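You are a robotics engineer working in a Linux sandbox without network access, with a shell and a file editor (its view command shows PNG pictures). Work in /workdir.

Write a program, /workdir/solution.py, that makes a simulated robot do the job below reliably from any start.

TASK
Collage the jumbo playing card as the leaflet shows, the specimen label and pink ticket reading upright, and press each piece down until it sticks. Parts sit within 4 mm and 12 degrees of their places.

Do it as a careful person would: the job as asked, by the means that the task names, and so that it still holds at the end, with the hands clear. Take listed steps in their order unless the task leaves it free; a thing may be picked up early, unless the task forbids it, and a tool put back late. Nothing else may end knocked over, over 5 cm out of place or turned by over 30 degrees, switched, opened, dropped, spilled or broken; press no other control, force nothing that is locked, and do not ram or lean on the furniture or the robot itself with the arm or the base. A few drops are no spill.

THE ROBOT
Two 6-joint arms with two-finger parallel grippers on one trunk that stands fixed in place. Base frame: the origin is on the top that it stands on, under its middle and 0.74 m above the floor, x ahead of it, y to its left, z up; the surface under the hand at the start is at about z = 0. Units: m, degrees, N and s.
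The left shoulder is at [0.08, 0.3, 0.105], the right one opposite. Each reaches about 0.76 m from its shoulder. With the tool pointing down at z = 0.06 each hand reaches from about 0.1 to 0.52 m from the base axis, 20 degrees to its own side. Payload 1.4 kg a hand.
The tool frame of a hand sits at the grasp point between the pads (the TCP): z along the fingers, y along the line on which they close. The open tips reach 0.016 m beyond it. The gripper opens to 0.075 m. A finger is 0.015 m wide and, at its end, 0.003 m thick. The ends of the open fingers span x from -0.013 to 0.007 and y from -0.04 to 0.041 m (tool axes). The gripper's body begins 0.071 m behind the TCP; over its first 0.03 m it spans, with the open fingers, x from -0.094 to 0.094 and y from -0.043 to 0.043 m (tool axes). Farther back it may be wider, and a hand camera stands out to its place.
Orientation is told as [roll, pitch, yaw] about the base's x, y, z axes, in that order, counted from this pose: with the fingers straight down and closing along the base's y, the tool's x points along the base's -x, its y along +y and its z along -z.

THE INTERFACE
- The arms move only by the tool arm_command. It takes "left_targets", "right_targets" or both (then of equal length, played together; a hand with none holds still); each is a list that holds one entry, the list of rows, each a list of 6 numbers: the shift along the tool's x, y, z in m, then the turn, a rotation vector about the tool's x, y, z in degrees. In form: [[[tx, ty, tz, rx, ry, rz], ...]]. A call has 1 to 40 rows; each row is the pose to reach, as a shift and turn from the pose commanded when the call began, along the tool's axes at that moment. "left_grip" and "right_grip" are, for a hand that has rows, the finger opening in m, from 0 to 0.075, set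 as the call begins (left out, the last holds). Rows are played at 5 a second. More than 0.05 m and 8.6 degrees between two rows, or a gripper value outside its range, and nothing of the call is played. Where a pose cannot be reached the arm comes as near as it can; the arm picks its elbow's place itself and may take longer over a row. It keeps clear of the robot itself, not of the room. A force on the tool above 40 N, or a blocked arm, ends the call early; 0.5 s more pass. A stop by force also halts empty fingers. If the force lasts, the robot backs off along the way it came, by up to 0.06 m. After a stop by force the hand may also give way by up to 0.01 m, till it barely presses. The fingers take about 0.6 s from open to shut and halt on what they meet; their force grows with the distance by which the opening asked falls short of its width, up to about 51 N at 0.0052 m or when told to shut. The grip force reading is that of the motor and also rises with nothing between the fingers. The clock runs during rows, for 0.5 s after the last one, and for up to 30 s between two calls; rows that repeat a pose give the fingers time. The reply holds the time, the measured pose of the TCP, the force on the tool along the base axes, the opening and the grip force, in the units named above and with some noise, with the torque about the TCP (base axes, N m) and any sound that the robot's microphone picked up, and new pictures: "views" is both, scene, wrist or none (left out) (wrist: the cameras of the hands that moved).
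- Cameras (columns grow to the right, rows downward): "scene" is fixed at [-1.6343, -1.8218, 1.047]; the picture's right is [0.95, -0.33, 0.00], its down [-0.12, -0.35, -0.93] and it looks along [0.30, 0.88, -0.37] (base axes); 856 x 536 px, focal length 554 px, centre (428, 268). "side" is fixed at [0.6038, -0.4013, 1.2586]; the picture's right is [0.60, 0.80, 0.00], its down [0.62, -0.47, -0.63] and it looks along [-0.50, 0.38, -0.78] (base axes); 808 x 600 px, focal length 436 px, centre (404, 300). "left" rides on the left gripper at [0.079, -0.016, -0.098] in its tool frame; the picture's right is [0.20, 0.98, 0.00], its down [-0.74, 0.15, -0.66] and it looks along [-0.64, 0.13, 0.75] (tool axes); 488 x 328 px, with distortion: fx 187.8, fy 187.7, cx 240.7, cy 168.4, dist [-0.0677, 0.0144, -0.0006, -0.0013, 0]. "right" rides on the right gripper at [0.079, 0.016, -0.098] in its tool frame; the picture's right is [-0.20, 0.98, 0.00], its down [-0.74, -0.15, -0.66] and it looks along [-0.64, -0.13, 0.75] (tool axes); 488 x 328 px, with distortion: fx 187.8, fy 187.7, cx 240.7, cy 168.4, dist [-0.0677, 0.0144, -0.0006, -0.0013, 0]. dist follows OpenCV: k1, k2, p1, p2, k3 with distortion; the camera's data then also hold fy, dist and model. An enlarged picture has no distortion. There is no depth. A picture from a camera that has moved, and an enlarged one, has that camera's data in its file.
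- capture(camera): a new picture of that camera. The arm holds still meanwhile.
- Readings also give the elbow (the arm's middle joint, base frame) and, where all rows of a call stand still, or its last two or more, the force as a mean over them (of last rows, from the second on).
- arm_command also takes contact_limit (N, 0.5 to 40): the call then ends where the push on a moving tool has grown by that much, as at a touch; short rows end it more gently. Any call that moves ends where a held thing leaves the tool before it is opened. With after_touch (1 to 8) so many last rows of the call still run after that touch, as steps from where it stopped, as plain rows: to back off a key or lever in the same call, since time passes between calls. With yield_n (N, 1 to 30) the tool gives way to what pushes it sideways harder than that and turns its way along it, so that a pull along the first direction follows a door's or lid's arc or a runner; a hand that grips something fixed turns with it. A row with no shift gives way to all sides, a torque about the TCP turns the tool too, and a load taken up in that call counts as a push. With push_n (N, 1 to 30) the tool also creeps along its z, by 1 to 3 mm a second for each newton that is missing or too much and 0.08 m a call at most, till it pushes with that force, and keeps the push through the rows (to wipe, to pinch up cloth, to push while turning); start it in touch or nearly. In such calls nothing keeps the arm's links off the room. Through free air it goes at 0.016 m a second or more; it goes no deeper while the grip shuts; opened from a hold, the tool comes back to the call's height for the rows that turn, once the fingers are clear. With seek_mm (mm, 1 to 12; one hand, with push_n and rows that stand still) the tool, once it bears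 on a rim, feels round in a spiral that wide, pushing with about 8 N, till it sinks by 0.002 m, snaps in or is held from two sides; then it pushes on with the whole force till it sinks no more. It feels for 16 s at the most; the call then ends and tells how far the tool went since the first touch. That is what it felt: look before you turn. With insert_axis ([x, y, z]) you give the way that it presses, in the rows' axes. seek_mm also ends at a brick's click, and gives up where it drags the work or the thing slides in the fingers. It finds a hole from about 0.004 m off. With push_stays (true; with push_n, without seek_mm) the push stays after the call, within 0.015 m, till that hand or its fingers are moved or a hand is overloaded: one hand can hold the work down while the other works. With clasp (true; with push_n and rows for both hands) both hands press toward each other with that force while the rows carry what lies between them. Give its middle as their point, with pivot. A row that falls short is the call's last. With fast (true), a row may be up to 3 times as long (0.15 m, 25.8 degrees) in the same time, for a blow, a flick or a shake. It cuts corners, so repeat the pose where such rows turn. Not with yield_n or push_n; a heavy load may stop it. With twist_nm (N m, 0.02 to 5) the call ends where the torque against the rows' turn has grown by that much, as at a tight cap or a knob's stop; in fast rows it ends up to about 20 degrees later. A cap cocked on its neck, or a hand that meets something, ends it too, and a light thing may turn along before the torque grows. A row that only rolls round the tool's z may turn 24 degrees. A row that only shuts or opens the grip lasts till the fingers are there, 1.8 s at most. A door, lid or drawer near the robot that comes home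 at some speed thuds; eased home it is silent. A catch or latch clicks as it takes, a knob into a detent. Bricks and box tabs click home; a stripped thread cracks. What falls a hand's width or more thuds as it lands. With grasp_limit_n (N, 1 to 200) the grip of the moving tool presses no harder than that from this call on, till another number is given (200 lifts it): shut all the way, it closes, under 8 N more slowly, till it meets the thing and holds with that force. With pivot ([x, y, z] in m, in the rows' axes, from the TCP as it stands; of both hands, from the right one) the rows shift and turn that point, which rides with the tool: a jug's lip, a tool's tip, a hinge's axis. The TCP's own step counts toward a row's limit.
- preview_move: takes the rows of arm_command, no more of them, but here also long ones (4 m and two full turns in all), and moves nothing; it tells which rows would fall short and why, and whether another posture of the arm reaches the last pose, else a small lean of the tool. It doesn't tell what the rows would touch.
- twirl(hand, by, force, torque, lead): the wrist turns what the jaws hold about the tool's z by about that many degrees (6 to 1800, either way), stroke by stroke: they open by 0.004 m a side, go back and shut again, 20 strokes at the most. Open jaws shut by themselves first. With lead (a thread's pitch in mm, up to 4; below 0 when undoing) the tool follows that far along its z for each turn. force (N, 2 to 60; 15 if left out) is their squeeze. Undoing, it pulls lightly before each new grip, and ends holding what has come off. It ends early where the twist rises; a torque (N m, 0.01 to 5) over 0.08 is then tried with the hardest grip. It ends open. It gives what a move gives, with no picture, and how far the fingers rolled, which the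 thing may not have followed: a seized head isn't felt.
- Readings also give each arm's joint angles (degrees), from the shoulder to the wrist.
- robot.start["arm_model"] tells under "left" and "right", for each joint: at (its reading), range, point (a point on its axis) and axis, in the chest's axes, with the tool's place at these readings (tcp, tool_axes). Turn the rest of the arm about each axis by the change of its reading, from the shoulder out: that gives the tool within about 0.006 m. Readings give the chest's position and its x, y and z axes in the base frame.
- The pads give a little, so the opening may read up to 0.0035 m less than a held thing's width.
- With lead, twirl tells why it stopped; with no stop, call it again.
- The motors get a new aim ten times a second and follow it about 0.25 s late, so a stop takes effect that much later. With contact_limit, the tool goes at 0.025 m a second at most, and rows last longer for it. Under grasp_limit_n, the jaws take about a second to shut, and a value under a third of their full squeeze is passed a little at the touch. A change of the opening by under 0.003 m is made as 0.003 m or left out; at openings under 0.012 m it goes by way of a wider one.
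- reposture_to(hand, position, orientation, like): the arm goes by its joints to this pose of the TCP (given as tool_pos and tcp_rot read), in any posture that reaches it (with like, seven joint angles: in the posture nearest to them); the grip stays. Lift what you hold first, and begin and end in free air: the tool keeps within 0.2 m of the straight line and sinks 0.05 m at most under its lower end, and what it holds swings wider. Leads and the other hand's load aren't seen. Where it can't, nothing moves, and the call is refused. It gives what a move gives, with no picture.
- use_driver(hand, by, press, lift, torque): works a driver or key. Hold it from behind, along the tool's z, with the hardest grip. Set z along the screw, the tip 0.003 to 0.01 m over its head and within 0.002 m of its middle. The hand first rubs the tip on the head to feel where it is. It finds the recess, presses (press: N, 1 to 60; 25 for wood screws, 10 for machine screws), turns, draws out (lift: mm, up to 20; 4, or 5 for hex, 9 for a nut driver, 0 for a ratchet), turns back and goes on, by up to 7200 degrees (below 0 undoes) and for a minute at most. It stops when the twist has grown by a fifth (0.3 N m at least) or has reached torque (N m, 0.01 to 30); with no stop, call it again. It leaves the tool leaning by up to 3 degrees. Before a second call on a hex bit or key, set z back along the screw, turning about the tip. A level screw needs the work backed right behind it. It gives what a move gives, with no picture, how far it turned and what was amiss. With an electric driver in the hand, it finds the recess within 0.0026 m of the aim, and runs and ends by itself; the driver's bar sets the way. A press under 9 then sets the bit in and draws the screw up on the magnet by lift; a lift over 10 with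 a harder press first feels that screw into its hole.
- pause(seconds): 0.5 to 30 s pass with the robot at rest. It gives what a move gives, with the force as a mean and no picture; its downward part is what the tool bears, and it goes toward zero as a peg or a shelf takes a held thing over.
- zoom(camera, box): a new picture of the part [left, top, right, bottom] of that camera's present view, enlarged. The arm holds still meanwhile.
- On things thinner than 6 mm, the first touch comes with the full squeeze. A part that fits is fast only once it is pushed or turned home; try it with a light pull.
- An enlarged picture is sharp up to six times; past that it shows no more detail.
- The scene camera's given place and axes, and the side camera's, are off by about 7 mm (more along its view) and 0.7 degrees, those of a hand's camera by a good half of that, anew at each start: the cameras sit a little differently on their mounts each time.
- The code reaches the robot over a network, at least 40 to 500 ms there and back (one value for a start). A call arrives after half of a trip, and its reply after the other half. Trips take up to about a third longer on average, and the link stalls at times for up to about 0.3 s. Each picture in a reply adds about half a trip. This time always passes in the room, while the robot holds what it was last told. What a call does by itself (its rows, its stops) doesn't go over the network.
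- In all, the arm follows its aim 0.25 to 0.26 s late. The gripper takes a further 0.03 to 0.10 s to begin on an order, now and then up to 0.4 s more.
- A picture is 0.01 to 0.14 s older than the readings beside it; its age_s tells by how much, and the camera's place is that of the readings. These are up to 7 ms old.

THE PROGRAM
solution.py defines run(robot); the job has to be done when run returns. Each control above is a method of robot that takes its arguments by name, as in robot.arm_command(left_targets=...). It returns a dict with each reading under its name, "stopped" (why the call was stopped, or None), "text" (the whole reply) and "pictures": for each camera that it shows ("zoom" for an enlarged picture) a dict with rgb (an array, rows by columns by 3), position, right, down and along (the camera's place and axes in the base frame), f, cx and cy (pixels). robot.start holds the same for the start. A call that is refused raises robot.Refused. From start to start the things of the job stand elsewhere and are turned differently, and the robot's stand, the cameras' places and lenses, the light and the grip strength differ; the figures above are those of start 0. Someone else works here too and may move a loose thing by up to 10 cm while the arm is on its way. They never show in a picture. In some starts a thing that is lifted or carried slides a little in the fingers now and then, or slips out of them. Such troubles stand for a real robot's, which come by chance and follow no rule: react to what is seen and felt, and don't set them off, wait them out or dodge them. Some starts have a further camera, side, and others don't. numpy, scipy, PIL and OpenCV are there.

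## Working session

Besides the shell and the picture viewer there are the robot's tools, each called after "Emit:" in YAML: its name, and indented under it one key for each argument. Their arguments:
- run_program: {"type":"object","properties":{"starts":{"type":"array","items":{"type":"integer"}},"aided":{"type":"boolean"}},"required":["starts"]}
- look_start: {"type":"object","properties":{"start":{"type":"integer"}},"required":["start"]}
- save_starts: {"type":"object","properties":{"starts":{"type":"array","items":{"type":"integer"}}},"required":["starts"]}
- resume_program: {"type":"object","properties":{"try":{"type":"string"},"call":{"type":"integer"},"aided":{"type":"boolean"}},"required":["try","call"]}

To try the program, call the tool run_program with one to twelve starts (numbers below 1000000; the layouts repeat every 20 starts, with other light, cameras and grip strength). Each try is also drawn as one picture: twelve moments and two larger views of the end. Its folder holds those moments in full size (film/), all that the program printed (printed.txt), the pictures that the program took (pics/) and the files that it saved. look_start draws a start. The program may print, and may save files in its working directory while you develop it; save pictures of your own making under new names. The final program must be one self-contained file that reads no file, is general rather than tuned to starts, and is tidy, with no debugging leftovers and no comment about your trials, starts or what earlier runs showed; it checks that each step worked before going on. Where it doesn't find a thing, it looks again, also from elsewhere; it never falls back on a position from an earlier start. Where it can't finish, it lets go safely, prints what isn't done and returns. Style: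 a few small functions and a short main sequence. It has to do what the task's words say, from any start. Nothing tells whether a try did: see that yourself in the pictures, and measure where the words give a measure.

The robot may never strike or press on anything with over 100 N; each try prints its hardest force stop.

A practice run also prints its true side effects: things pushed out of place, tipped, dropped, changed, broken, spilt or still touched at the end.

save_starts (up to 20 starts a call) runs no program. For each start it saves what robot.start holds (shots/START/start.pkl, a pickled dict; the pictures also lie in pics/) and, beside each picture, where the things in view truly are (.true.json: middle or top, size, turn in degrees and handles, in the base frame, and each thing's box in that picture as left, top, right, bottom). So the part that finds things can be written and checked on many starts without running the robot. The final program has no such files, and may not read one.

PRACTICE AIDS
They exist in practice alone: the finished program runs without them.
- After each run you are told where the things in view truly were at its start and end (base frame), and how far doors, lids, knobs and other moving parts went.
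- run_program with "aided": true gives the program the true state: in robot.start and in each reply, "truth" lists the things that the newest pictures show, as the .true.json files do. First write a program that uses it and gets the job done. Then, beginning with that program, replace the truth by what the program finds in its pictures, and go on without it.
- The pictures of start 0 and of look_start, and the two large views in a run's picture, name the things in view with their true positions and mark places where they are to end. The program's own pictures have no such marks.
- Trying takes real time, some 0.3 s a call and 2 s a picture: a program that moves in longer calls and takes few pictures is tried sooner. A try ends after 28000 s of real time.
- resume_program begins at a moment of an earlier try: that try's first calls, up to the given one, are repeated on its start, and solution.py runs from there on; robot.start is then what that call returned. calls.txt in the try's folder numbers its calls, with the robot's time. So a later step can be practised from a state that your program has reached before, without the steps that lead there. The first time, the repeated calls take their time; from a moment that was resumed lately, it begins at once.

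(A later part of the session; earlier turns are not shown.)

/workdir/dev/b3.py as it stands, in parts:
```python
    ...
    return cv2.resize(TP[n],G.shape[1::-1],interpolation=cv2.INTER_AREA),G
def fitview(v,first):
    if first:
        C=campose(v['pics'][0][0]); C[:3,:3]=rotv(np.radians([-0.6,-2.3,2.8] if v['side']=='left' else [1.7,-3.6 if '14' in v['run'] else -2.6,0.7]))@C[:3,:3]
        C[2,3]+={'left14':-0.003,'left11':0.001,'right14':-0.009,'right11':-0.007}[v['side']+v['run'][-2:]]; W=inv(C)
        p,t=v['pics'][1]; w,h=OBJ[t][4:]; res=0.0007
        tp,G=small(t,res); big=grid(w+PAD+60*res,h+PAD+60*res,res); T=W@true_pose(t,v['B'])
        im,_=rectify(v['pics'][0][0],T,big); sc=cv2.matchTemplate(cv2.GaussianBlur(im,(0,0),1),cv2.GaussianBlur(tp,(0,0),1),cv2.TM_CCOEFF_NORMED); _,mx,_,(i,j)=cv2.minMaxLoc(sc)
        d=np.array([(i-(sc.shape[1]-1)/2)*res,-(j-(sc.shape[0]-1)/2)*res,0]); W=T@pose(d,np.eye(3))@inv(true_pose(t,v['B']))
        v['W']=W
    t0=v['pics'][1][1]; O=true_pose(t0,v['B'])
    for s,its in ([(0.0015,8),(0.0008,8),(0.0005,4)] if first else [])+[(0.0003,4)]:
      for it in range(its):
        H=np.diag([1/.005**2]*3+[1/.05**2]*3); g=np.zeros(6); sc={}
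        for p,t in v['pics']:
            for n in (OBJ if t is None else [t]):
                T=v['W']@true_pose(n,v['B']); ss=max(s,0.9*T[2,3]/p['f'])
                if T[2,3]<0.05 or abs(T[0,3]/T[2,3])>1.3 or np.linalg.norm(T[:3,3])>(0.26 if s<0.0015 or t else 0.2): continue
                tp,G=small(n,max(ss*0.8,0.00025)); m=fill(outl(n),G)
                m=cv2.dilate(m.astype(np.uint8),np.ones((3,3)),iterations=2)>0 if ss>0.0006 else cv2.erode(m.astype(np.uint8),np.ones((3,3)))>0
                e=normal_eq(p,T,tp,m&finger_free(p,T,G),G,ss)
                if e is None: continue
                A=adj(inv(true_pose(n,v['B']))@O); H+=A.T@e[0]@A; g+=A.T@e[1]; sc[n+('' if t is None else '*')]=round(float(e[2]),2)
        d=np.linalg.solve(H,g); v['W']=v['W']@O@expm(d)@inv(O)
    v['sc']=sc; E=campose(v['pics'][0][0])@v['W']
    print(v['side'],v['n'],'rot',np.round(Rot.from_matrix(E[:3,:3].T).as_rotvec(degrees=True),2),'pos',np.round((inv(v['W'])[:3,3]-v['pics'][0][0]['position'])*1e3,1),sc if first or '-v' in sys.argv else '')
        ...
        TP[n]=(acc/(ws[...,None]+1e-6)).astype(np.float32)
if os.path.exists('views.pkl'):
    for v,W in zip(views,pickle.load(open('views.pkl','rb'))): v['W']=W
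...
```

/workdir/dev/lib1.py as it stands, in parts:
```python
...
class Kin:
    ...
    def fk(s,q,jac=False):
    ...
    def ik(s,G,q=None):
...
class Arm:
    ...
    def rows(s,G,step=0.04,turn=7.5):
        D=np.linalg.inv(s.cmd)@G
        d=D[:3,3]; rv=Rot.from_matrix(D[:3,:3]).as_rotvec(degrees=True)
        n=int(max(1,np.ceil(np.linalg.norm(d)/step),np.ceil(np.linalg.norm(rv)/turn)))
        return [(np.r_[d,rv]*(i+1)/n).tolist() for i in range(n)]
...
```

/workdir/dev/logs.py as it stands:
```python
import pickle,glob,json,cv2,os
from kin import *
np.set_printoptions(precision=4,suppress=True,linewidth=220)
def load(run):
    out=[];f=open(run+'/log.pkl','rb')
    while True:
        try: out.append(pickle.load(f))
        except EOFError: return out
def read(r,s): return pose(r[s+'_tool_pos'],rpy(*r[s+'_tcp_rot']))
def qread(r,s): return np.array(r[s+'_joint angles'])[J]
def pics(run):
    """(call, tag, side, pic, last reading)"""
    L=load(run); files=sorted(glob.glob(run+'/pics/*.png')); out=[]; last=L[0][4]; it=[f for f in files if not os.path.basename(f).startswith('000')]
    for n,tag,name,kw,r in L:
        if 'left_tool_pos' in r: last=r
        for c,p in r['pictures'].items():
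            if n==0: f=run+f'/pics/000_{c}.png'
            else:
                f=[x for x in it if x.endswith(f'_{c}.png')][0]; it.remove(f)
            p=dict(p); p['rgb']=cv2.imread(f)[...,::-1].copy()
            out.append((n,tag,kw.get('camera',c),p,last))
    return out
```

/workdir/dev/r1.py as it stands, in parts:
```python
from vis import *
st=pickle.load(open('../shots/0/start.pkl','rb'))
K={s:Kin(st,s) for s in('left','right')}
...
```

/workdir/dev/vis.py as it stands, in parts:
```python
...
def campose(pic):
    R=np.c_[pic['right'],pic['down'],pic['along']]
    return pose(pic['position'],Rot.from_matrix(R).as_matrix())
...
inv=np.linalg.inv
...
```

View /tmp/a.png

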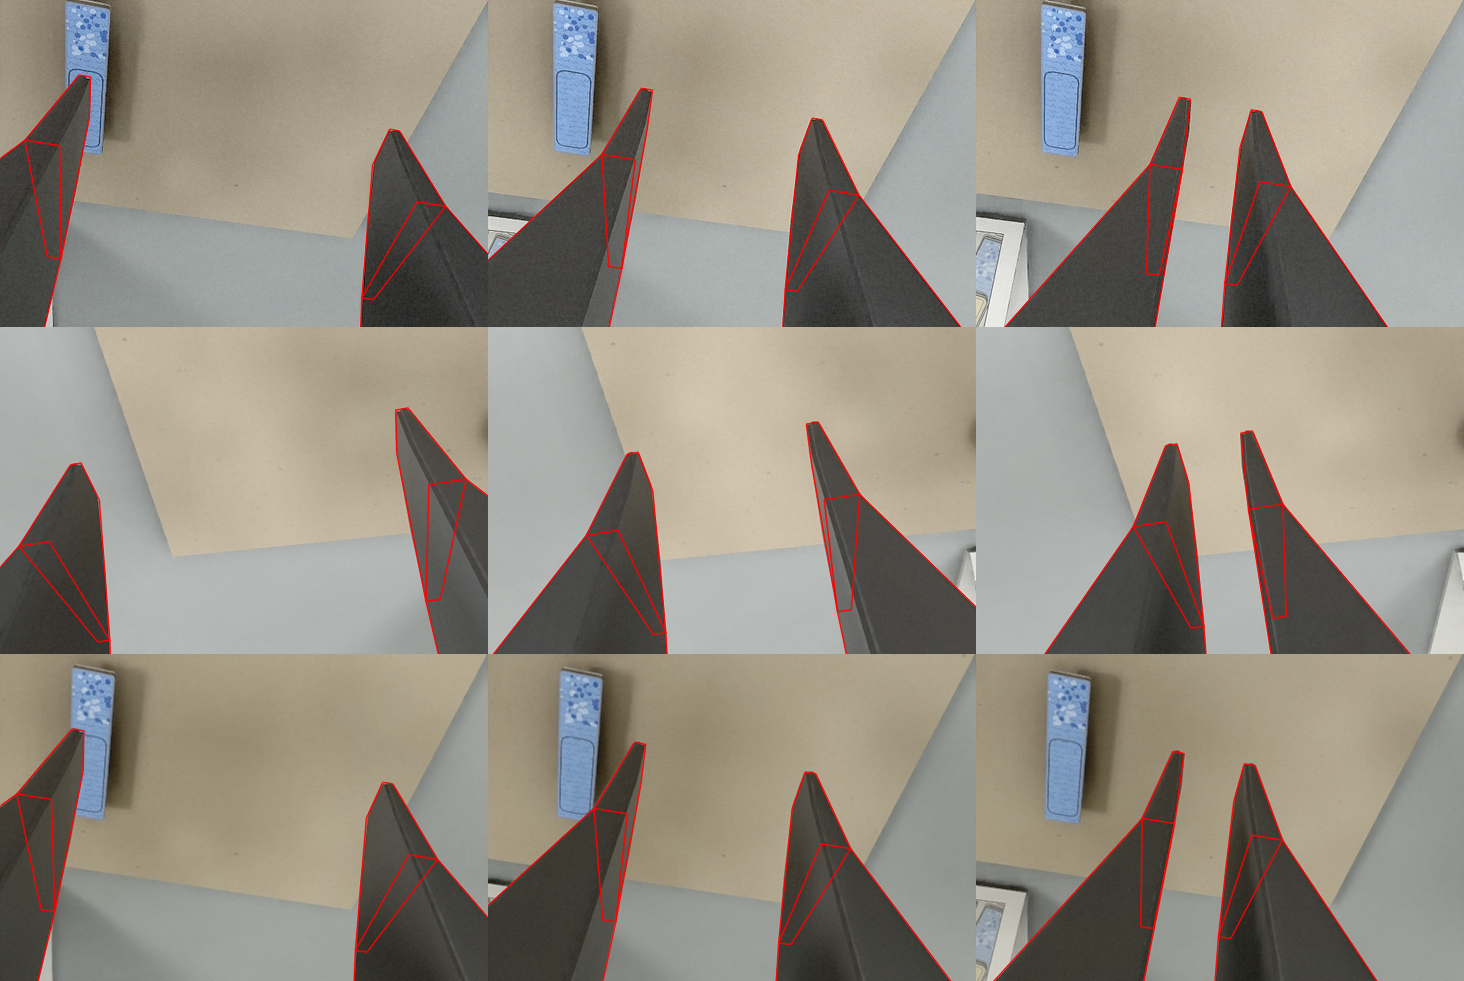

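```bash
cd /workdir/dev; sed -n '/^HR=/,/def fitview/p' b3.py | head -40; cat > e1.py <<'E'
from vis import *
import sys
sys.argv=['x','tp6.pkl','/tmp/x.pkl']
src=open('b3.py').read()
exec(src[src.index('HR='):src.index('def fitview')])
Ws=pickle.load(open('views.pkl','rb'))
st=pickle.load(open('../shots/0/start.pkl','rb'))
G={}
for v,W in zip(views,Ws):
    G.setdefault((tuple(v['B']),v['side'],round(v['pics'][0][0]['f'],1),v.get('run')),[]).append((v,W))
for k,L in G.items():
    print(k,len(L)); K=Kin(st,k[1]); rows={m:[] for m in('q','tool','both')}; Y=[]
    for v,W in L:
        C=campose(v['pics'][0][0]); T=read(v['r'],k[1]); Tt=inv(W)@inv(C)@T
        q=K.ik(T)[0]; Jm=K.fk(q,True)[1]; y=np.r_[(Tt[:3,3]-T[:3,3])*1e3,Rot.from_matrix(Tt[:3,:3]@T[:3,:3].T).as_rotvec(degrees=True)]
        print('  ',np.degrees(q).round(),y.round(1)); S=np.diag([1e3]*3+[57.3]*3); A=np.kron(np.eye(2),T[:3,:3])
        rows['q'].append(np.c_[S@Jm*0.02,S@A[:,:3]*0.003]); rows['tool'].append(S@A@np.diag([.01]*3+[.05]*3)); rows['both'].append(np.c_[S@Jm*0.01,S@A@np.diag([.005]*3+[.05]*3)]); Y.append(y)
    w=np.tile([1,1,1,3,3,3],len(L)); Y=np.concatenate(Y)
    for m,A in rows.items():
        A=np.vstack(A); x=np.linalg.solve((A.T*w**2)@A+np.eye(A.shape[1]),(A.T*w**2)@Y); r=(Y-A@x).reshape(-1,6)
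        print('    ',m,'rms',np.sqrt((r**2).mean(0)).round(2),x.round(1))
E
python e1.py
```

```text
HR=1/6000; PAD=0.004
TP,FIN=pickle.load(open(sys.argv[1],'rb'))
def outl(n): return FIN if n=='finch' else outline(n)
views=[]
for run,B in [('../runs/007_start16',(0.315,0.02)),('../runs/007_start19',(0.315,0.02))]:
    for n,t,c,p,r in pics(run):
        if n==0 or t in('above','side','fing'): continue
        if 'dist' in p: views.append(dict(B=B,pics=[(p,None)],side=c,r=r,run=run,n=n))
        else: views[-1]['pics'].append((p,t[:4] if t.startswith('card') else t))
def finger_free(p,T,G):
    im=p['rgb']; dark=(cv2.GaussianBlur(im,(0,0),1).max(2)<70).astype(np.uint8)
    k=max(3,int(p['f']/60)|1); dark=cv2.morphologyEx(dark,cv2.MORPH_OPEN,np.ones((k,k)))
    nl,lab=cv2.connectedComponents(dark); keep=np.isin(lab,[l for l in np.unique(lab[-1]) if l>0])
    keep=cv2.dilate(keep.astype(np.uint8),np.ones((3*k,3*k)))
    return cv2.remap(keep,pix(p,apply(T,G)).astype(np.float32),None,cv2.INTER_NEAREST)==0
def small(n,res):
    w,h=OBJ[n][4:]; G=grid(w+PAD,h+PAD,res)
    return cv2.resize(TP[n],G.shape[1::-1],interpolation=cv2.INTER_AREA),G
def fitview(v,first):
((0.315, 0.02), 'left', 187.8, '../runs/007_start16') 5
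   [13. 33. 74. 74. 90. 12.] [-1.9 -2.1  1.2  0.9 -2.7  0.6]
   [15. 17. 99. 65. 90. 15.] [-1.6 -1.5  0.9  0.4 -2.9  0.7]
   [ 13.   1. 116.  63.  90.  13.] [-1.9 -2.4  0.8  0.4 -3.1  0.5]
   [29. 36. 68. 75. 90. 28.] [-1.8 -4.   0.7 -0.3 -3.3  0.6]
   [40. 38. 65. 76. 90. 39.] [-2.4 -6.1  0.4 -0.9 -3.1  0.6]
     q rms [0.36 0.52 0.87 0.19 0.23 0.08] [ 0.2 -0.6  0.  -1.8  1.1  0.7  3.5 -0.5  0.4]
     tool rms [0.25 1.65 0.23 0.63 0.19 0.08] [ 0.2 -0.3 -0.1 -0.  -1.1 -0.2]
     both rms [0.27 0.68 0.34 0.35 0.18 0.08] [ 0.1 -0.3 -0.9 -1.4  1.3  0.1  1.6 -0.6  0.2  0.  -0.5 -0.2]
((0.315, 0.02), 'right', 187.8, '../runs/007_start16') 5
   [21. 41. 61. 78. 89. 21.] [ 0.4  4.3 -5.4  1.6 -2.5  4.6]
   [18. 20. 93. 67. 89. 19.] [-0.2  5.5 -5.7  1.4 -2.8  4.9]
   [ 34.   9. 109.  64.  89.  34.] [-1.3  7.1 -6.3  2.  -2.3  4.9]
   [34. 43. 58. 79. 89. 34.] [-0.7  8.3 -5.2  1.7 -2.3  4.6]
   [43. 47. 51. 82. 89. 43.] [-1.3  9.1 -6.7  1.7 -2.1  4.9]
     q rms [0.74 0.86 0.76 0.24 0.17 0.16] [ 0.3 -0.3  0.5 -2.6 -0.2 -3.7  2.5  0.8  1.2]
     tool rms [0.65 1.74 0.54 0.2  0.25 0.14] [ 0.1  0.7  0.6 -0.6 -0.8 -1.7]
     both rms [0.41 1.15 0.6  0.12 0.16 0.14] [ 0.   0.1 -0.4 -1.8 -0.1 -0.3  1.   0.8  1.2 -0.3 -0.5 -1.6]
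((0.315, 0.02), 'left', 187.8, '../runs/007_start19') 5
   [12. 34. 72. 74. 89. 12.] [-2.7  2.7  3.1  0.3  0.8  0.2]
   [15. 18. 98. 66. 90. 15.] [-2.   3.3  2.5  0.1  0.6  0.4]
   [ 13.   2. 115.  63.  90.  13.] [-2.6  1.8  3.  -0.   0.4  0.2]
   [29. 37. 67. 75. 90. 29.] [-1.5  4.4  1.3  0.5  0.5  0.4]
   [39. 38. 65. 76. 90. 39.] [-1.9  4.7  1.3  0.3  0.2  0.1]
     q rms [0.35 0.65 0.66 0.15 0.17 0.1 ] [-0.2  0.1 -0.2  0.7  0.  -0.   0.3  0.3 -0.4]
     tool rms [0.46 1.07 0.75 0.19 0.21 0.1 ] [ 0.2  0.3 -0.2 -0.1  0.2 -0.1]
     both rms [0.38 0.64 0.58 0.15 0.16 0.1 ] [-0.2  0.3  0.3  0.9  0.1 -0.  -0.   0.3 -0.7  0.  -0.1 -0. ]
((0.315, 0.02), 'right', 187.8, '../runs/007_start19') 5
   [21. 41. 61. 78. 89. 20.] [ 1.  -4.2  4.8 -2.3  1.3 -0.2]
   [18. 20. 94. 66. 89. 19.] [ 0.6 -4.   4.2 -2.4  1.   0. ]
   [ 34.   8. 108.  64.  90.  34.] [ 2.4 -7.5  3.9 -2.5  0.3 -0. ]
   [34. 42. 58. 79. 90. 33.] [ 1.8 -4.   4.2 -2.7  0.6 -0.3]
   [43. 46. 51. 82. 90. 43.] [ 2.4 -5.5  3.7 -2.8 -0.1  0. ]
     q rms [0.28 0.84 0.27 0.15 0.17 0.12] [ 0.4 -0.   0.1  1.5  1.7  0.5 -2.3  0.1 -1.4]
     tool rms [0.69 1.38 0.37 0.2  0.49 0.12] [-0.2 -0.5 -0.4  0.9  0.2  0. ]
     both rms [0.32 0.87 0.27 0.13 0.31 0.12] [ 0.5 -0.1  0.9  1.1  1.3 -0.  -1.1 -0.5 -1.1  0.5  0.   0.1]
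```

```bash
mkdir -p /workdir/src; cd /workdir/src; cat > a_geom.py <<'E'
import base64

import cv2
import numpy as np
from numpy.linalg import inv, norm
from scipy.optimize import least_squares
from scipy.spatial.transform import Rotation

MM = 0.001
DEG = np.pi / 180


def pose(shift=(0, 0, 0), turn=(0, 0, 0)):
    """A 4 x 4 pose from a shift and a rotation vector."""
    T = np.eye(4)
    T[:3, :3] = Rotation.from_rotvec(turn).as_matrix()
    T[:3, 3] = shift
    return T


def flat(x=0.0, y=0.0, z=0.0, yaw=0.0):
    return pose((x, y, z), (0, 0, yaw))


def turn_of(T):
    return Rotation.from_matrix(T[:3, :3]).as_rotvec()


def yaw_of(T):
    return np.arctan2(T[1, 0] - T[0, 1], T[0, 0] + T[1, 1])


def tilt_of(T):
    return np.arccos(np.clip(T[2, 2], -1, 1))


def apply(T, points):
    return points @ T[:3, :3].T + T[:3, 3]


def raised(T, height):
    return flat(z=height) @ T


def offset(T, goal):
    """The shift and the turn, in base axes, that take T to the goal."""
    return np.r_[goal[:3, 3] - T[:3, 3], turn_of(goal @ inv(T))]
E
cat > b_arm.py <<'E'


# The hand frame lies between the ends of the fingers: z up, y along the closing line.
HAND = pose((-1 * MM, 0, 16 * MM), (0, np.pi, 0))
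JOINTS = [0, 1, 3, 4, 5, 6]


class Arm:
    def __init__(self, robot, side):
        self.robot, self.side, self.reply = robot, side, robot.start
        model, chest = robot.start["arm_model"][side], np.array(robot.start["chest position"])
        self.rest = np.array(model["at"])[JOINTS] * DEG
        self.low, self.high = np.array(model["range"])[JOINTS].T * DEG
        self.points = np.array(model["point"])[JOINTS] + chest
        self.axes = np.array(model["axis"])[JOINTS]
        self.axes /= norm(self.axes, axis=1, keepdims=True)
        self.home = pose(model["tcp"] + chest, turn_of(np.array(model["tool_axes"]).T)) @ HAND
        self.error = np.eye(4)
        self.friction = np.array([[0.38, 1.1, 0.85, 0.6, 0.7, 0.65]] * 2) * DEG
        self.q = self.rest
        self.aim = self.read()

    def forward(self, q):
        T, axes, points = np.eye(4), [], []
        for axis, point, angle in zip(self.axes, self.points, q - self.rest):
            axes.append(T[:3, :3] @ axis)
            points.append(apply(T, point))
            R = pose(turn=axis * angle)
            T = T @ pose(point - apply(R, point)) @ R
        T = T @ self.home
        return T, np.vstack([np.cross(axes, T[:3, 3] - points).T, np.transpose(axes)])

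    def solve(self, goal, q):
        for _ in range(40):
            T, J = self.forward(q)
            step = np.linalg.solve(J.T @ J + 1e-5 * np.eye(6), J.T @ offset(T, goal))
            q = q + step * min(1, 0.4 / (abs(step).max() + 1e-9))
            if abs(step).max() < 1e-5:
                break
        return q

    def read(self):
        roll_pitch_yaw = Rotation.from_euler("xyz", self.reply[self.side + "_tcp_rot"], degrees=True)
        T = pose(self.reply[self.side + "_tool_pos"], roll_pitch_yaw.as_rotvec()) @ pose(turn=(0, np.pi, 0)) @ HAND
        self.q = self.solve(T, self.q)
        return T

    def hand(self):
        return self.read() @ self.error

    def play(self, path, grip=None, **options):
        poses = [self.forward(q)[0] for q in path]
        steps = [HAND @ inv(self.aim) @ T @ inv(HAND) for T in poses]
        options[self.side + "_targets"] = [[[*D[:3, 3], *turn_of(D) / DEG] for D in steps]]
        if grip is not None:
            options[self.side + "_grip"] = grip
        self.reply = self.robot.arm_command(**options)
        now = self.read()
        self.aim = now if self.reply["stopped"] or "out of reach" in self.reply["text"] else poses[-1]

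    def go(self, goal, grip=None, pace=25 * MM, hold=1):
        start, end = self.q, self.solve(goal @ inv(self.error), self.q)
        change = end - start
        way = np.sign(change) * (abs(change) > 0.06 * DEG)
        push = way * np.where(way > 0, *self.friction)
        gap = offset(self.hand(), goal)
        count = int(max(2, norm(gap[:3]) / pace + 1, abs(change).max() / (5 * DEG) + 1))
        shares = [*np.arange(1, count + 1) / count] + [1] * hold
        path = [start + change * share + push for share in shares]
        self.play(path + [end + (self.friction[0] - self.friction[1]) / 2], grip)
        short = np.clip((end - self.q) * way, -0.4 * DEG, 0.4 * DEG)
        self.friction += 0.4 * short * [way > 0, way < 0]
        return start,end,push
E
cat > x_log.py <<'E'
import pickle
np.set_printoptions(precision=2,suppress=True,linewidth=200)
class Log:
    def __init__(s,robot):
        s.robot=robot; s.start=robot.start; s.Refused=robot.Refused; s.n=0; s.f=open('log.pkl','wb'); s.tag=''
        s.put('start',{},robot.start)
    def put(s,name,kw,r):
        r=dict(r); r['pictures']={c:{k:v for k,v in p.items() if k!='rgb'} for c,p in r.get('pictures',{}).items()}
        pickle.dump((s.n,s.tag,name,kw,r),s.f); s.f.flush(); s.n+=1
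    def __getattr__(s,name):
        def call(**kw):
            r=getattr(s.robot,name)(**kw); s.put(name,kw,r); return r
        return call
E
cat > x_t1.py <<'E'
def run(robot):
    robot=Log(robot); rs=np.random.RandomState(1); out=[]
    for side,y,yaw in(('left',0.05,0),('right',-0.03,-50)):
        a=Arm(robot,side); G0=flat(0.35,y,0.055,yaw*DEG); a.go(G0)
        for i in range(24):
            hold=1+i%2*2
            G=G0@flat(*rs.uniform(-6,6,2)*MM,(i//2%2)*15*MM,rs.uniform(-2,2)*DEG); s=''
            for k in range(6):
                r=a.go(G,hold=hold); e=offset(a.hand(),G); out.append((side,i,k,hold,*r,a.q.copy()))
                s+=' | %.1f %4.1f %.1f'%(norm(e[:2])/MM,e[2]/MM,norm(e[3:])/DEG)
                if norm(e[:2])<0.6*MM and abs(e[2])<0.6*MM: break
            print(side,hold,s)
        print(a.friction/DEG)
        a.go(flat(0.33,0.36*(1 if side=='left' else -1),0.09))
    pickle.dump(out,open('fric.pkl','wb'))
E
cat a_geom.py b_arm.py x_log.py x_t1.py > ../solution.py
```

```text
(no output)
```

Emit:
run_program:
  starts: [16,2]

```text
start 16: the program ran to its end; ended at 378 s after 232 calls; force stops 0; side effects: none; picture: runs/010_start16/film.png
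truly, at the start (base frame, m): sky panel middle [0.385, 0.16, 0.02], turned -90.0 degrees; blue script strip middle [0.385, 0.25, 0.02], turned -90.0 degrees; lace border middle [0.215, 0.185, 0.02], turned -90.0 degrees; specimen label middle [0.28, 0.16, 0.02], turned -90.0 degrees; finch cutout middle [0.4, -0.104, 0.02], turned -90.0 degrees; large cornflower middle [0.4, -0.185, 0.02], turned -90.0 degrees; leaf cutout middle [0.215, -0.175, 0.02], turned -90.0 degrees; bird number label middle [0.24, 0.3, 0.02], turned 0.0 degrees; small white flower middle [0.31, -0.175, 0.02], turned -90.0 degrees; king of clubs card middle [0.315, 0.02, 0.011], turned -90.0 degrees; collage project board middle [0.315, 0.02, 0.009], turned -90.0 degrees; collage leaflet middle [0.585, 0.02, 0.133], turned -90.0 degrees
truly, at the end (base frame, m): sky panel middle [0.385, 0.16, 0.02], turned -90.0 degrees; blue script strip middle [0.385, 0.25, 0.02], turned -90.0 degrees; lace border middle [0.215, 0.185, 0.02], turned -90.0 degrees; specimen label middle [0.28, 0.16, 0.02], turned -90.0 degrees; finch cutout middle [0.4, -0.104, 0.02], turned -90.0 degrees; large cornflower middle [0.4, -0.185, 0.02], turned -90.0 degrees; leaf cutout middle [0.215, -0.175, 0.02], turned -90.0 degrees; bird number label middle [0.24, 0.3, 0.02], turned 0.0 degrees; small white flower middle [0.31, -0.175, 0.02], turned -90.0 degrees; yellow flower center middle [0.31, -0.24, 0.02], turned -90.0 degrees; king of clubs card middle [0.315, 0.02, 0.011], turned -90.0 degrees; collage project board middle [0.315, 0.02, 0.009], turned -90.0 degrees; collage leaflet middle [0.585, 0.02, 0.133], turned -90.0 degrees

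left 1  | 1.6  0.6 0.7 | 0.5  0.5 0.4
left 3  | 1.5 -1.9 0.4 | 1.9  0.9 0.3 | 0.3 -0.4 0.1
left 1  | 2.7 -2.2 0.6 | 0.1 -1.1 0.1 | 1.5  2.6 0.1 | 1.9 -0.7 0.2 | 2.1 -1.1 0.2 | 0.4 -0.5 0.2
left 3  | 0.9 -1.3 0.3 | 0.8  0.2 0.2 | 0.4 -0.8 0.5 | 0.5 -0.7 0.2 | 0.5 -0.6 0.1 | 0.2  2.4 0.1
left 1  | 1.5  0.3 0.1 | 2.1 -2.0 0.5 | 0.3  0.8 0.2 | 0.9 -3.0 0.6 | 0.7 -1.6 0.4 | 0.8 -1.5 0.4
left 3  | 2.2  1.9 0.6 | 1.2 -0.3 0.2 | 0.4 -1.0 0.3 | 0.8  0.4 0.1 | 1.1 -0.8 0.2 | 0.7  0.5 0.2
left 1  | 0.1  0.2 0.2
left 3  | 1.4  0.2 0.2 | 1.3 -0.8 0.2 | 2.1  1.2 0.4 | 1.4  1.9 0.5 | 0.3 -0.5 0.1
[[0.51 1.34 0.41 0.68 0.6  0.57]
 [0.59 1.52 0.8  0.61 0.5  0.52]]
right 1  | 1.0 -0.2 0.1 | 0.8 -0.3 0.3 | 0.7 -0.2 0.1 | 2.1  2.6 0.6 | 0.2  0.0 0.1
right 3  | 0.2  0.1 0.0
right 1  | 1.6  2.4 0.2 | 0.1  2.1 0.3 | 1.1 -0.7 0.2 | 0.6 -0.6 0.1 | 0.9 -0.6 0.1 | 1.2 -0.6 0.2
right 3  | 1.1  2.0 0.2 | 1.3 -0.9 0.2 | 0.6 -0.8 0.3 | 0.1 -0.8 0.1 | 0.2 -0.7 0.1 | 0.0 -0.6 0.1
right 1  | 2.4  2.6 0.9 | 0.5  1.5 0.3 | 0.6  1.8 0.0 | 1.2 -2.8 0.2 | 0.6 -1.2 0.1 | 0.4 -0.4 0.1
right 3  | 0.7  1.0 0.3 | 0.6 -0.2 0.4
right 1  | 1.2  0.7 0.3 | 1.2  0.7 0.5 | 0.7 -1.9 0.4 | 0.4 -0.4 0.1
right 3  | 1.0  0.9 0.3 | 2.0  1.3 0.3 | 1.1  1.2 0.3 | 0.3  0.6 0.0 | 0.2  0.4 0.1
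right 1  | 3.6 -0.6 0.4 | 1.8 -1.3 0.3 | 0.4  0.2 0.0
right 3  | 1.3 -0.9 0.4 | 1.0  0.6 0.1 | 1.5  0.6 0.3 | 0.6  0.5 0.0
right 1  | 0.9  2.2 0.3 | 0.6  1.0 0.1 | 0.5  0.0 0.1
right 3  | 1.3  1.7 0.3 | 0.3  0.5 0.2
right 1  | 1.6  0.3 0.4 | 0.2  0.3 0.2
right 3  | 1.2 -0.0 0.2 | 0.8 -0.1 0.3 | 1.4 -1.0 0.4 | 0.4 -1.5 0.2 | 1.0 -0.5 0.3 | 1.3  0.2 0.3
right 1  | 2.6 -2.5 0.7 | 2.2  1.5 0.3 | 1.3  0.2 0.2 | 1.0  0.1 0.0 | 0.1 -0.2 0.2
right 3  | 1.3 -0.2 0.1 | 0.3  0.6 0.0 | 2.6  0.4 0.7 | 0.2  0.2 0.1
right 1  | 1.4 -0.6 0.3 | 1.3 -0.3 0.3 | 0.9 -0.4 0.2 | 0.4 -0.4 0.1
right 3  | 0.7 -1.7 0.3 | 0.7  0.7 0.2 | 0.7  0.0 0.3 | 0.0  0.1 0.1
right 1  | 3.2 -1.7 0.5 | 0.3 -1.5 0.2 | 0.2  1.0 0.2 | 0.3  0.8 0.1 | 3.2 -2.4 0.6 | 1.5 -0.1 0.1
right 3  | 0.8  1.8 0.1 | 1.7  0.9 0.4 | 1.5  0.1 0.3 | 0.7  0.5 0.2 | 1.0  0.3 0.3 | 0.4  0.4 0.1
right 1  | 0.9 -0.3 0.2 | 0.6 -0.8 0.0 | 0.6 -0.4 0.3
right 3  | 1.4  1.7 0.1 | 1.4  1.0 0.4 | 1.3  0.7 0.3 | 0.5 -1.7 0.2 | 2.2 -1.4 0.6 | 0.8  1.2 0.2
right 1  | 1.0  0.4 0.5 | 1.4  1.2 0.2 | 1.5  0.4 0.3 | 1.0 -1.1 0.3 | 2.5  2.0 0.4 | 0.4 -0.5 0.2
right 3  | 1.9 -3.3 0.3 | 1.9 -2.5 0.4 | 1.0 -0.4 0.3 | 2.9  2.2 0.6 | 0.2 -0.5 0.3
[[0.57 1.08 0.67 0.57 0.74 0.67]
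 [0.61 1.42 0.87 0.87 0.7  0.75]]

start 2: the program ran to its end; ended at 382 s after 221 calls; force stops 0; side effects: none; picture: runs/010_start2/film.png
truly, at the start (base frame, m): sky panel middle [0.385, 0.26, 0.02], turned -90.0 degrees; blue script strip middle [0.385, 0.35, 0.02], turned -90.0 degrees; lace border middle [0.215, 0.285, 0.02], turned -90.0 degrees; specimen label middle [0.28, 0.26, 0.02], turned -90.0 degrees; finch cutout middle [0.4, -0.004, 0.02], turned -90.0 degrees; large cornflower middle [0.4, -0.085, 0.02], turned -90.0 degrees; leaf cutout middle [0.215, -0.005, 0.02], turned -90.0 degrees; leaf cutout middle [0.215, -0.075, 0.02], turned -90.0 degrees; bird number label middle [0.24, 0.4, 0.02], turned 0.0 degrees; small white flower middle [0.31, -0.075, 0.02], turned -90.0 degrees; king of clubs card middle [0.315, 0.12, 0.011], turned -90.0 degrees; collage project board middle [0.315, 0.12, 0.009], turned -90.0 degrees; collage leaflet middle [0.581, 0.107, 0.133], turned -89.0 degrees
truly, at the end (base frame, m): sky panel middle [0.385, 0.26, 0.02], turned -90.0 degrees; blue script strip middle [0.385, 0.35, 0.02], turned -90.0 degrees; specimen label middle [0.28, 0.26, 0.02], turned -90.0 degrees; large cornflower middle [0.4, -0.085, 0.02], turned -90.0 degrees; leaf cutout middle [0.215, -0.005, 0.02], turned -90.0 degrees; leaf cutout middle [0.215, -0.075, 0.02], turned -90.0 degrees; small white flower middle [0.31, -0.075, 0.02], turned -90.0 degrees; yellow flower center middle [0.31, -0.14, 0.02], turned -90.0 degrees; king of clubs card middle [0.315, 0.12, 0.011], turned -90.0 degrees; collage project board middle [0.315, 0.12, 0.009], turned -90.0 degrees; collage leaflet middle [0.581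, 0.107, 0.133], turned -89.0 degrees
  | 0.0 -0.3 0.2
left 1  | 1.1 -1.6 0.6 | 0.5 -2.1 0.2 | 1.2  1.7 0.1 | 1.2  0.6 0.1 | 1.2  0.5 0.1 | 0.9  1.1 0.3
left 3  | 1.4 -1.8 0.2 | 0.8  2.4 0.0 | 0.6 -0.6 0.1 | 0.2  1.9 0.1 | 0.7 -0.2 0.2 | 0.2 -0.4 0.1
left 1  | 0.8  0.9 0.4 | 0.5  0.0 0.0
left 3  | 1.0 -0.1 0.2 | 0.9 -0.1 0.1 | 0.8 -0.3 0.1 | 1.0 -1.0 0.3 | 0.9 -0.9 0.2 | 0.4 -0.4 0.1
left 1  | 3.5 -2.4 0.9 | 0.5 -0.9 0.3 | 0.6  0.2 0.1 | 0.9  0.2 0.2 | 0.3  0.4 0.1
left 3  | 1.3  0.1 0.2 | 0.8  0.2 0.2 | 0.7  1.3 0.3 | 0.7  1.2 0.3 | 0.4 -0.8 0.2 | 0.1  1.3 0.1
[[0.48 0.86 0.93 0.44 0.63 0.63]
 [0.4  1.7  0.72 0.47 0.6  0.52]]
right 1  | 0.3  1.1 0.3 | 0.7  0.8 0.2 | 0.7  1.4 0.3 | 0.8  1.1 0.1 | 0.9  1.4 0.1 | 0.8  1.3 0.1
right 3  | 0.5 -0.6 0.2 | 0.3 -1.6 0.2 | 2.1  4.2 0.5 | 1.5  0.5 0.3 | 2.2 -2.1 0.4 | 0.5  0.8 0.1
right 1  | 1.1  0.3 0.3 | 1.7  0.4 0.6 | 1.5  0.8 0.3 | 0.4  0.7 0.0 | 1.0 -0.2 0.1 | 0.6 -0.2 0.1
right 3  | 1.3  0.7 0.2 | 1.3 -0.4 0.2 | 0.7  0.1 0.1 | 1.1  0.3 0.1 | 0.4 -0.1 0.2
right 1  | 1.1 -0.6 0.4 | 0.5 -0.6 0.1 | 0.8 -0.4 0.1 | 0.4  0.8 0.1 | 1.1  0.8 0.3 | 0.5  0.5 0.1
right 3  | 1.2  0.7 0.2 | 1.4  1.4 0.3 | 0.7 -0.0 0.2 | 0.4 -1.9 0.2 | 0.5  0.6 0.3
right 1  | 1.7  0.2 0.2 | 2.6  0.2 0.4 | 0.7  0.2 0.1 | 0.3  0.1 0.1
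right 3  | 1.0  1.2 0.1 | 1.0 -1.2 0.3 | 0.9  0.8 0.3 | 0.7  0.6 0.1 | 0.6  0.6 0.2
right 1  | 2.5  0.9 0.4 | 0.3  1.0 0.2 | 1.4 -1.8 0.3 | 1.7 -1.8 0.5 | 0.3 -0.3 0.0
right 3  | 1.7 -0.8 0.1 | 1.3 -0.6 0.2 | 1.2 -0.5 0.1 | 1.8 -0.5 0.1 | 2.6  1.9 0.5 | 0.3 -0.2 0.1
right 1  | 1.0  0.8 0.3 | 0.2 -0.6 0.1 | 0.5  1.5 0.5 | 0.2  1.3 0.3 | 0.6  1.2 0.4 | 0.7 -0.1 0.1
right 3  | 0.2 -1.8 0.4 | 1.2 -0.3 0.2 | 0.5 -0.1 0.2
right 1  | 1.3 -1.2 0.2 | 1.0  0.6 0.1 | 0.7 -0.7 0.2 | 0.4 -0.6 0.0
right 3  | 0.4  0.3 0.1
right 1  | 1.1  0.2 0.3 | 0.2 -1.8 0.1 | 0.6 -1.3 0.1 | 0.9 -0.4 0.1 | 0.8 -0.4 0.1 | 1.2  1.3 0.4
right 3  | 1.2  0.6 0.3 | 0.7  0.7 0.2 | 0.4  0.6 0.1
right 1  | 1.4  2.3 0.6 | 0.7  1.2 0.3 | 0.2 -0.8 0.2 | 0.7 -0.7 0.2 | 0.4 -0.6 0.2 | 0.8 -0.4 0.1
right 3  | 1.3 -0.1 0.2 | 1.2  0.1 0.1 | 0.7 -0.0 0.2 | 0.4 -0.2 0.2
right 1  | 2.1 -1.2 0.6 | 1.1  2.3 0.3 | 1.9 -0.4 0.3 | 0.6 -0.1 0.1
right 3  | 1.1  0.1 0.2 | 1.4  0.3 0.2 | 0.2  1.0 0.1 | 1.4  0.1 0.4 | 1.0  0.1 0.3 | 1.0 -0.0 0.3
right 1  | 0.7 -0.6 0.1 | 0.5 -0.5 0.1
right 3  | 0.6 -0.4 0.0
right 1  | 0.6  0.6 0.5 | 1.1 -0.9 0.2 | 0.9  1.7 0.2 | 0.9  0.1 0.2 | 0.9  0.2 0.1 | 0.4  0.0 0.0
right 3  | 0.8  0.7 0.2 | 0.5 -0.2 0.4
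[[0.54 0.95 0.57 0.56 0.45 0.51]
 [0.6  1.46 0.86 0.61 0.83 0.77]]
```

```bash
cd /workdir/dev; cat > t9.py <<'E'
import pickle,numpy as np,cv2,sys,glob
can=np.full((1000,1500,3),255,np.uint8); r=0
for f in sorted(glob.glob('../runs/%s_*/fric.pkl'%sys.argv[1])):
  O=pickle.load(open(f,'rb'))
  for side in('left','right'):
    o=[x for x in O if x[0]==side]
    S,E,P,Q=[np.degrees([x[i] for x in o]) for i in(4,5,6,7)]; H=np.array([x[3] for x in o])
    for j in range(6):
        x0,y0=j*250+125,r*250+125
        cv2.rectangle(can,(x0-124,y0-124),(x0+124,y0+124),(0,0,0)); cv2.line(can,(x0-124,y0),(x0+124,y0),(200,200,200))
        for g in range(-2,3): cv2.line(can,(x0+g*45,y0-124),(x0+g*45,y0+124),(200,200,200))
        for c,m,h in zip((E-S+P)[:,j],(Q-S)[:,j],H):
            if abs(c)<2.7 and abs(m)<1.35: cv2.circle(can,(int(x0+c*45),int(y0-m*90)),2,(0,0,255) if h==1 else (255,0,0),-1)
    r+=1
cv2.imwrite('/tmp/a.png',can)
E
python t9.py 010
```

```text
(no output)
```

View /tmp/a.png

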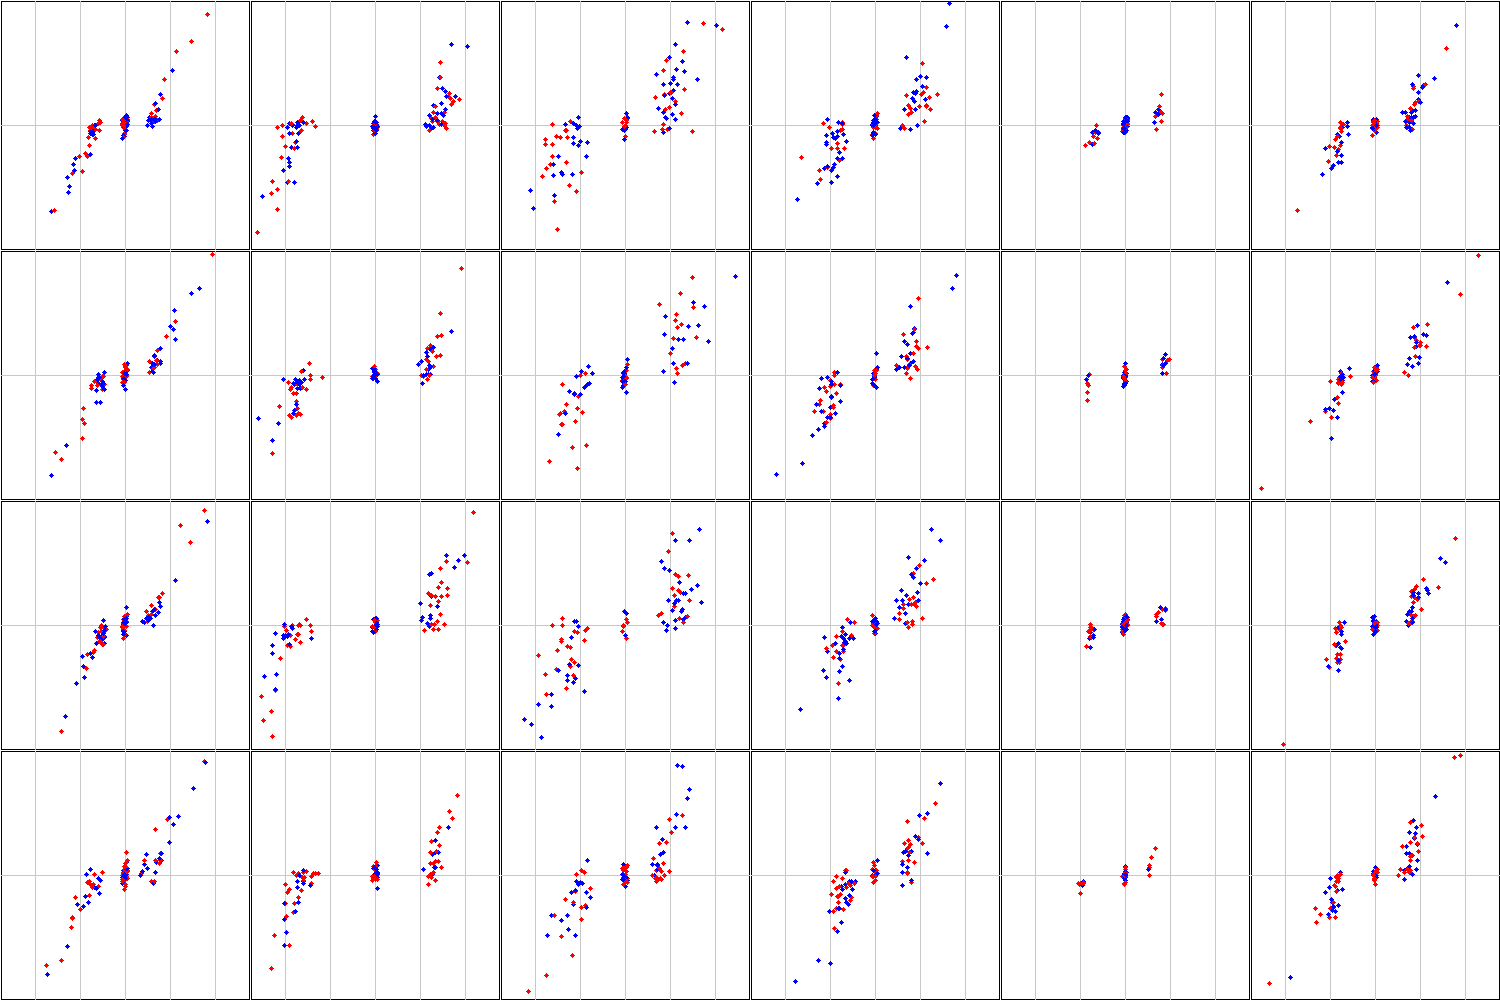

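```bash
cd /workdir/src; cat > x_t2.py <<'E'
def run(robot):
    robot=Log(robot); rs=np.random.RandomState(1); out=[]
    for side,y,yaw in(('left',0.05,0),('right',-0.03,-50)):
        a=Arm(robot,side); G0=flat(0.35,y,0.07,yaw*DEG); a.go(G0); q0=a.q.copy()
        D=np.array([0.5,1.3,0.8,0.6,0.65,0.6])*DEG
        for i in range(200):
            S=a.q.copy(); way=np.where(rs.rand(6)<0.5+(q0-S)/DEG*0.4,1,-1); mode=i%2
            P=way*(D*rs.uniform(0.8,1.3,6)+rs.uniform(0,0.9,6)*DEG*(1,0.5)[mode])*(rs.rand(6)<0.7)
            a.play([S+P]*(1+mode)+[S]); out.append((side,i,0,1+mode,S,S,P,a.q.copy()))
        a.go(flat(0.33,0.36*(1 if side=='left' else -1),0.09))
    pickle.dump(out,open('fric.pkl','wb'))
E
cat a_geom.py b_arm.py x_log.py x_t2.py > ../solution.py
```

```text
(no output)
```

Emit:
run_program:
  starts: [16,2]

```text
start 16: the program ran to its end; ended at 447 s after 404 calls; force stops 0; side effects: none; picture: runs/011_start16/film.png
truly, at the start (base frame, m): sky panel middle [0.385, 0.16, 0.02], turned -90.0 degrees; blue script strip middle [0.385, 0.25, 0.02], turned -90.0 degrees; lace border middle [0.215, 0.185, 0.02], turned -90.0 degrees; specimen label middle [0.28, 0.16, 0.02], turned -90.0 degrees; finch cutout middle [0.4, -0.104, 0.02], turned -90.0 degrees; large cornflower middle [0.4, -0.185, 0.02], turned -90.0 degrees; leaf cutout middle [0.215, -0.175, 0.02], turned -90.0 degrees; bird number label middle [0.24, 0.3, 0.02], turned 0.0 degrees; small white flower middle [0.31, -0.175, 0.02], turned -90.0 degrees; king of clubs card middle [0.315, 0.02, 0.011], turned -90.0 degrees; collage project board middle [0.315, 0.02, 0.009], turned -90.0 degrees; collage leaflet middle [0.585, 0.02, 0.133], turned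 -90.0 degrees
truly, at the end (base frame, m): sky panel middle [0.385, 0.16, 0.02], turned -90.0 degrees; blue script strip middle [0.385, 0.25, 0.02], turned -90.0 degrees; lace border middle [0.215, 0.185, 0.02], turned -90.0 degrees; specimen label middle [0.28, 0.16, 0.02], turned -90.0 degrees; finch cutout middle [0.4, -0.104, 0.02], turned -90.0 degrees; large cornflower middle [0.4, -0.185, 0.02], turned -90.0 degrees; leaf cutout middle [0.215, -0.175, 0.02], turned -90.0 degrees; bird number label middle [0.24, 0.3, 0.02], turned 0.0 degrees; small white flower middle [0.31, -0.175, 0.02], turned -90.0 degrees; yellow flower center middle [0.31, -0.24, 0.02], turned -90.0 degrees; king of clubs card middle [0.315, 0.02, 0.011], turned -90.0 degrees; collage project board middle [0.315, 0.02, 0.009], turned -90.0 degrees; collage leaflet middle [0.585, 0.02, 0.133], turned -90.0 degrees

start 2: the program ran to its end; ended at 496 s after 404 calls; force stops 0; side effects: none; picture: runs/011_start2/film.png
truly, at the start (base frame, m): sky panel middle [0.385, 0.26, 0.02], turned -90.0 degrees; blue script strip middle [0.385, 0.35, 0.02], turned -90.0 degrees; lace border middle [0.215, 0.285, 0.02], turned -90.0 degrees; specimen label middle [0.28, 0.26, 0.02], turned -90.0 degrees; finch cutout middle [0.4, -0.004, 0.02], turned -90.0 degrees; large cornflower middle [0.4, -0.085, 0.02], turned -90.0 degrees; leaf cutout middle [0.215, -0.005, 0.02], turned -90.0 degrees; leaf cutout middle [0.215, -0.075, 0.02], turned -90.0 degrees; bird number label middle [0.24, 0.4, 0.02], turned 0.0 degrees; small white flower middle [0.31, -0.075, 0.02], turned -90.0 degrees; king of clubs card middle [0.315, 0.12, 0.011], turned -90.0 degrees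; collage project board middle [0.315, 0.12, 0.009], turned -90.0 degrees; collage leaflet middle [0.581, 0.107, 0.133], turned -89.0 degrees
truly, at the end (base frame, m): sky panel middle [0.385, 0.26, 0.02], turned -90.0 degrees; blue script strip middle [0.385, 0.35, 0.02], turned -90.0 degrees; specimen label middle [0.28, 0.26, 0.02], turned -90.0 degrees; large cornflower middle [0.4, -0.085, 0.02], turned -90.0 degrees; leaf cutout middle [0.215, -0.005, 0.02], turned -90.0 degrees; leaf cutout middle [0.215, -0.075, 0.02], turned -90.0 degrees; small white flower middle [0.31, -0.075, 0.02], turned -90.0 degrees; yellow flower center middle [0.31, -0.14, 0.02], turned -90.0 degrees; king of clubs card middle [0.315, 0.12, 0.011], turned -90.0 degrees; collage project board middle [0.315, 0.12, 0.009], turned -90.0 degrees; collage leaflet middle [0.581, 0.107, 0.133], turned -89.0 degrees
```

```bash
cd /workdir/dev; python t9.py 011
```

```text
(no output)
```

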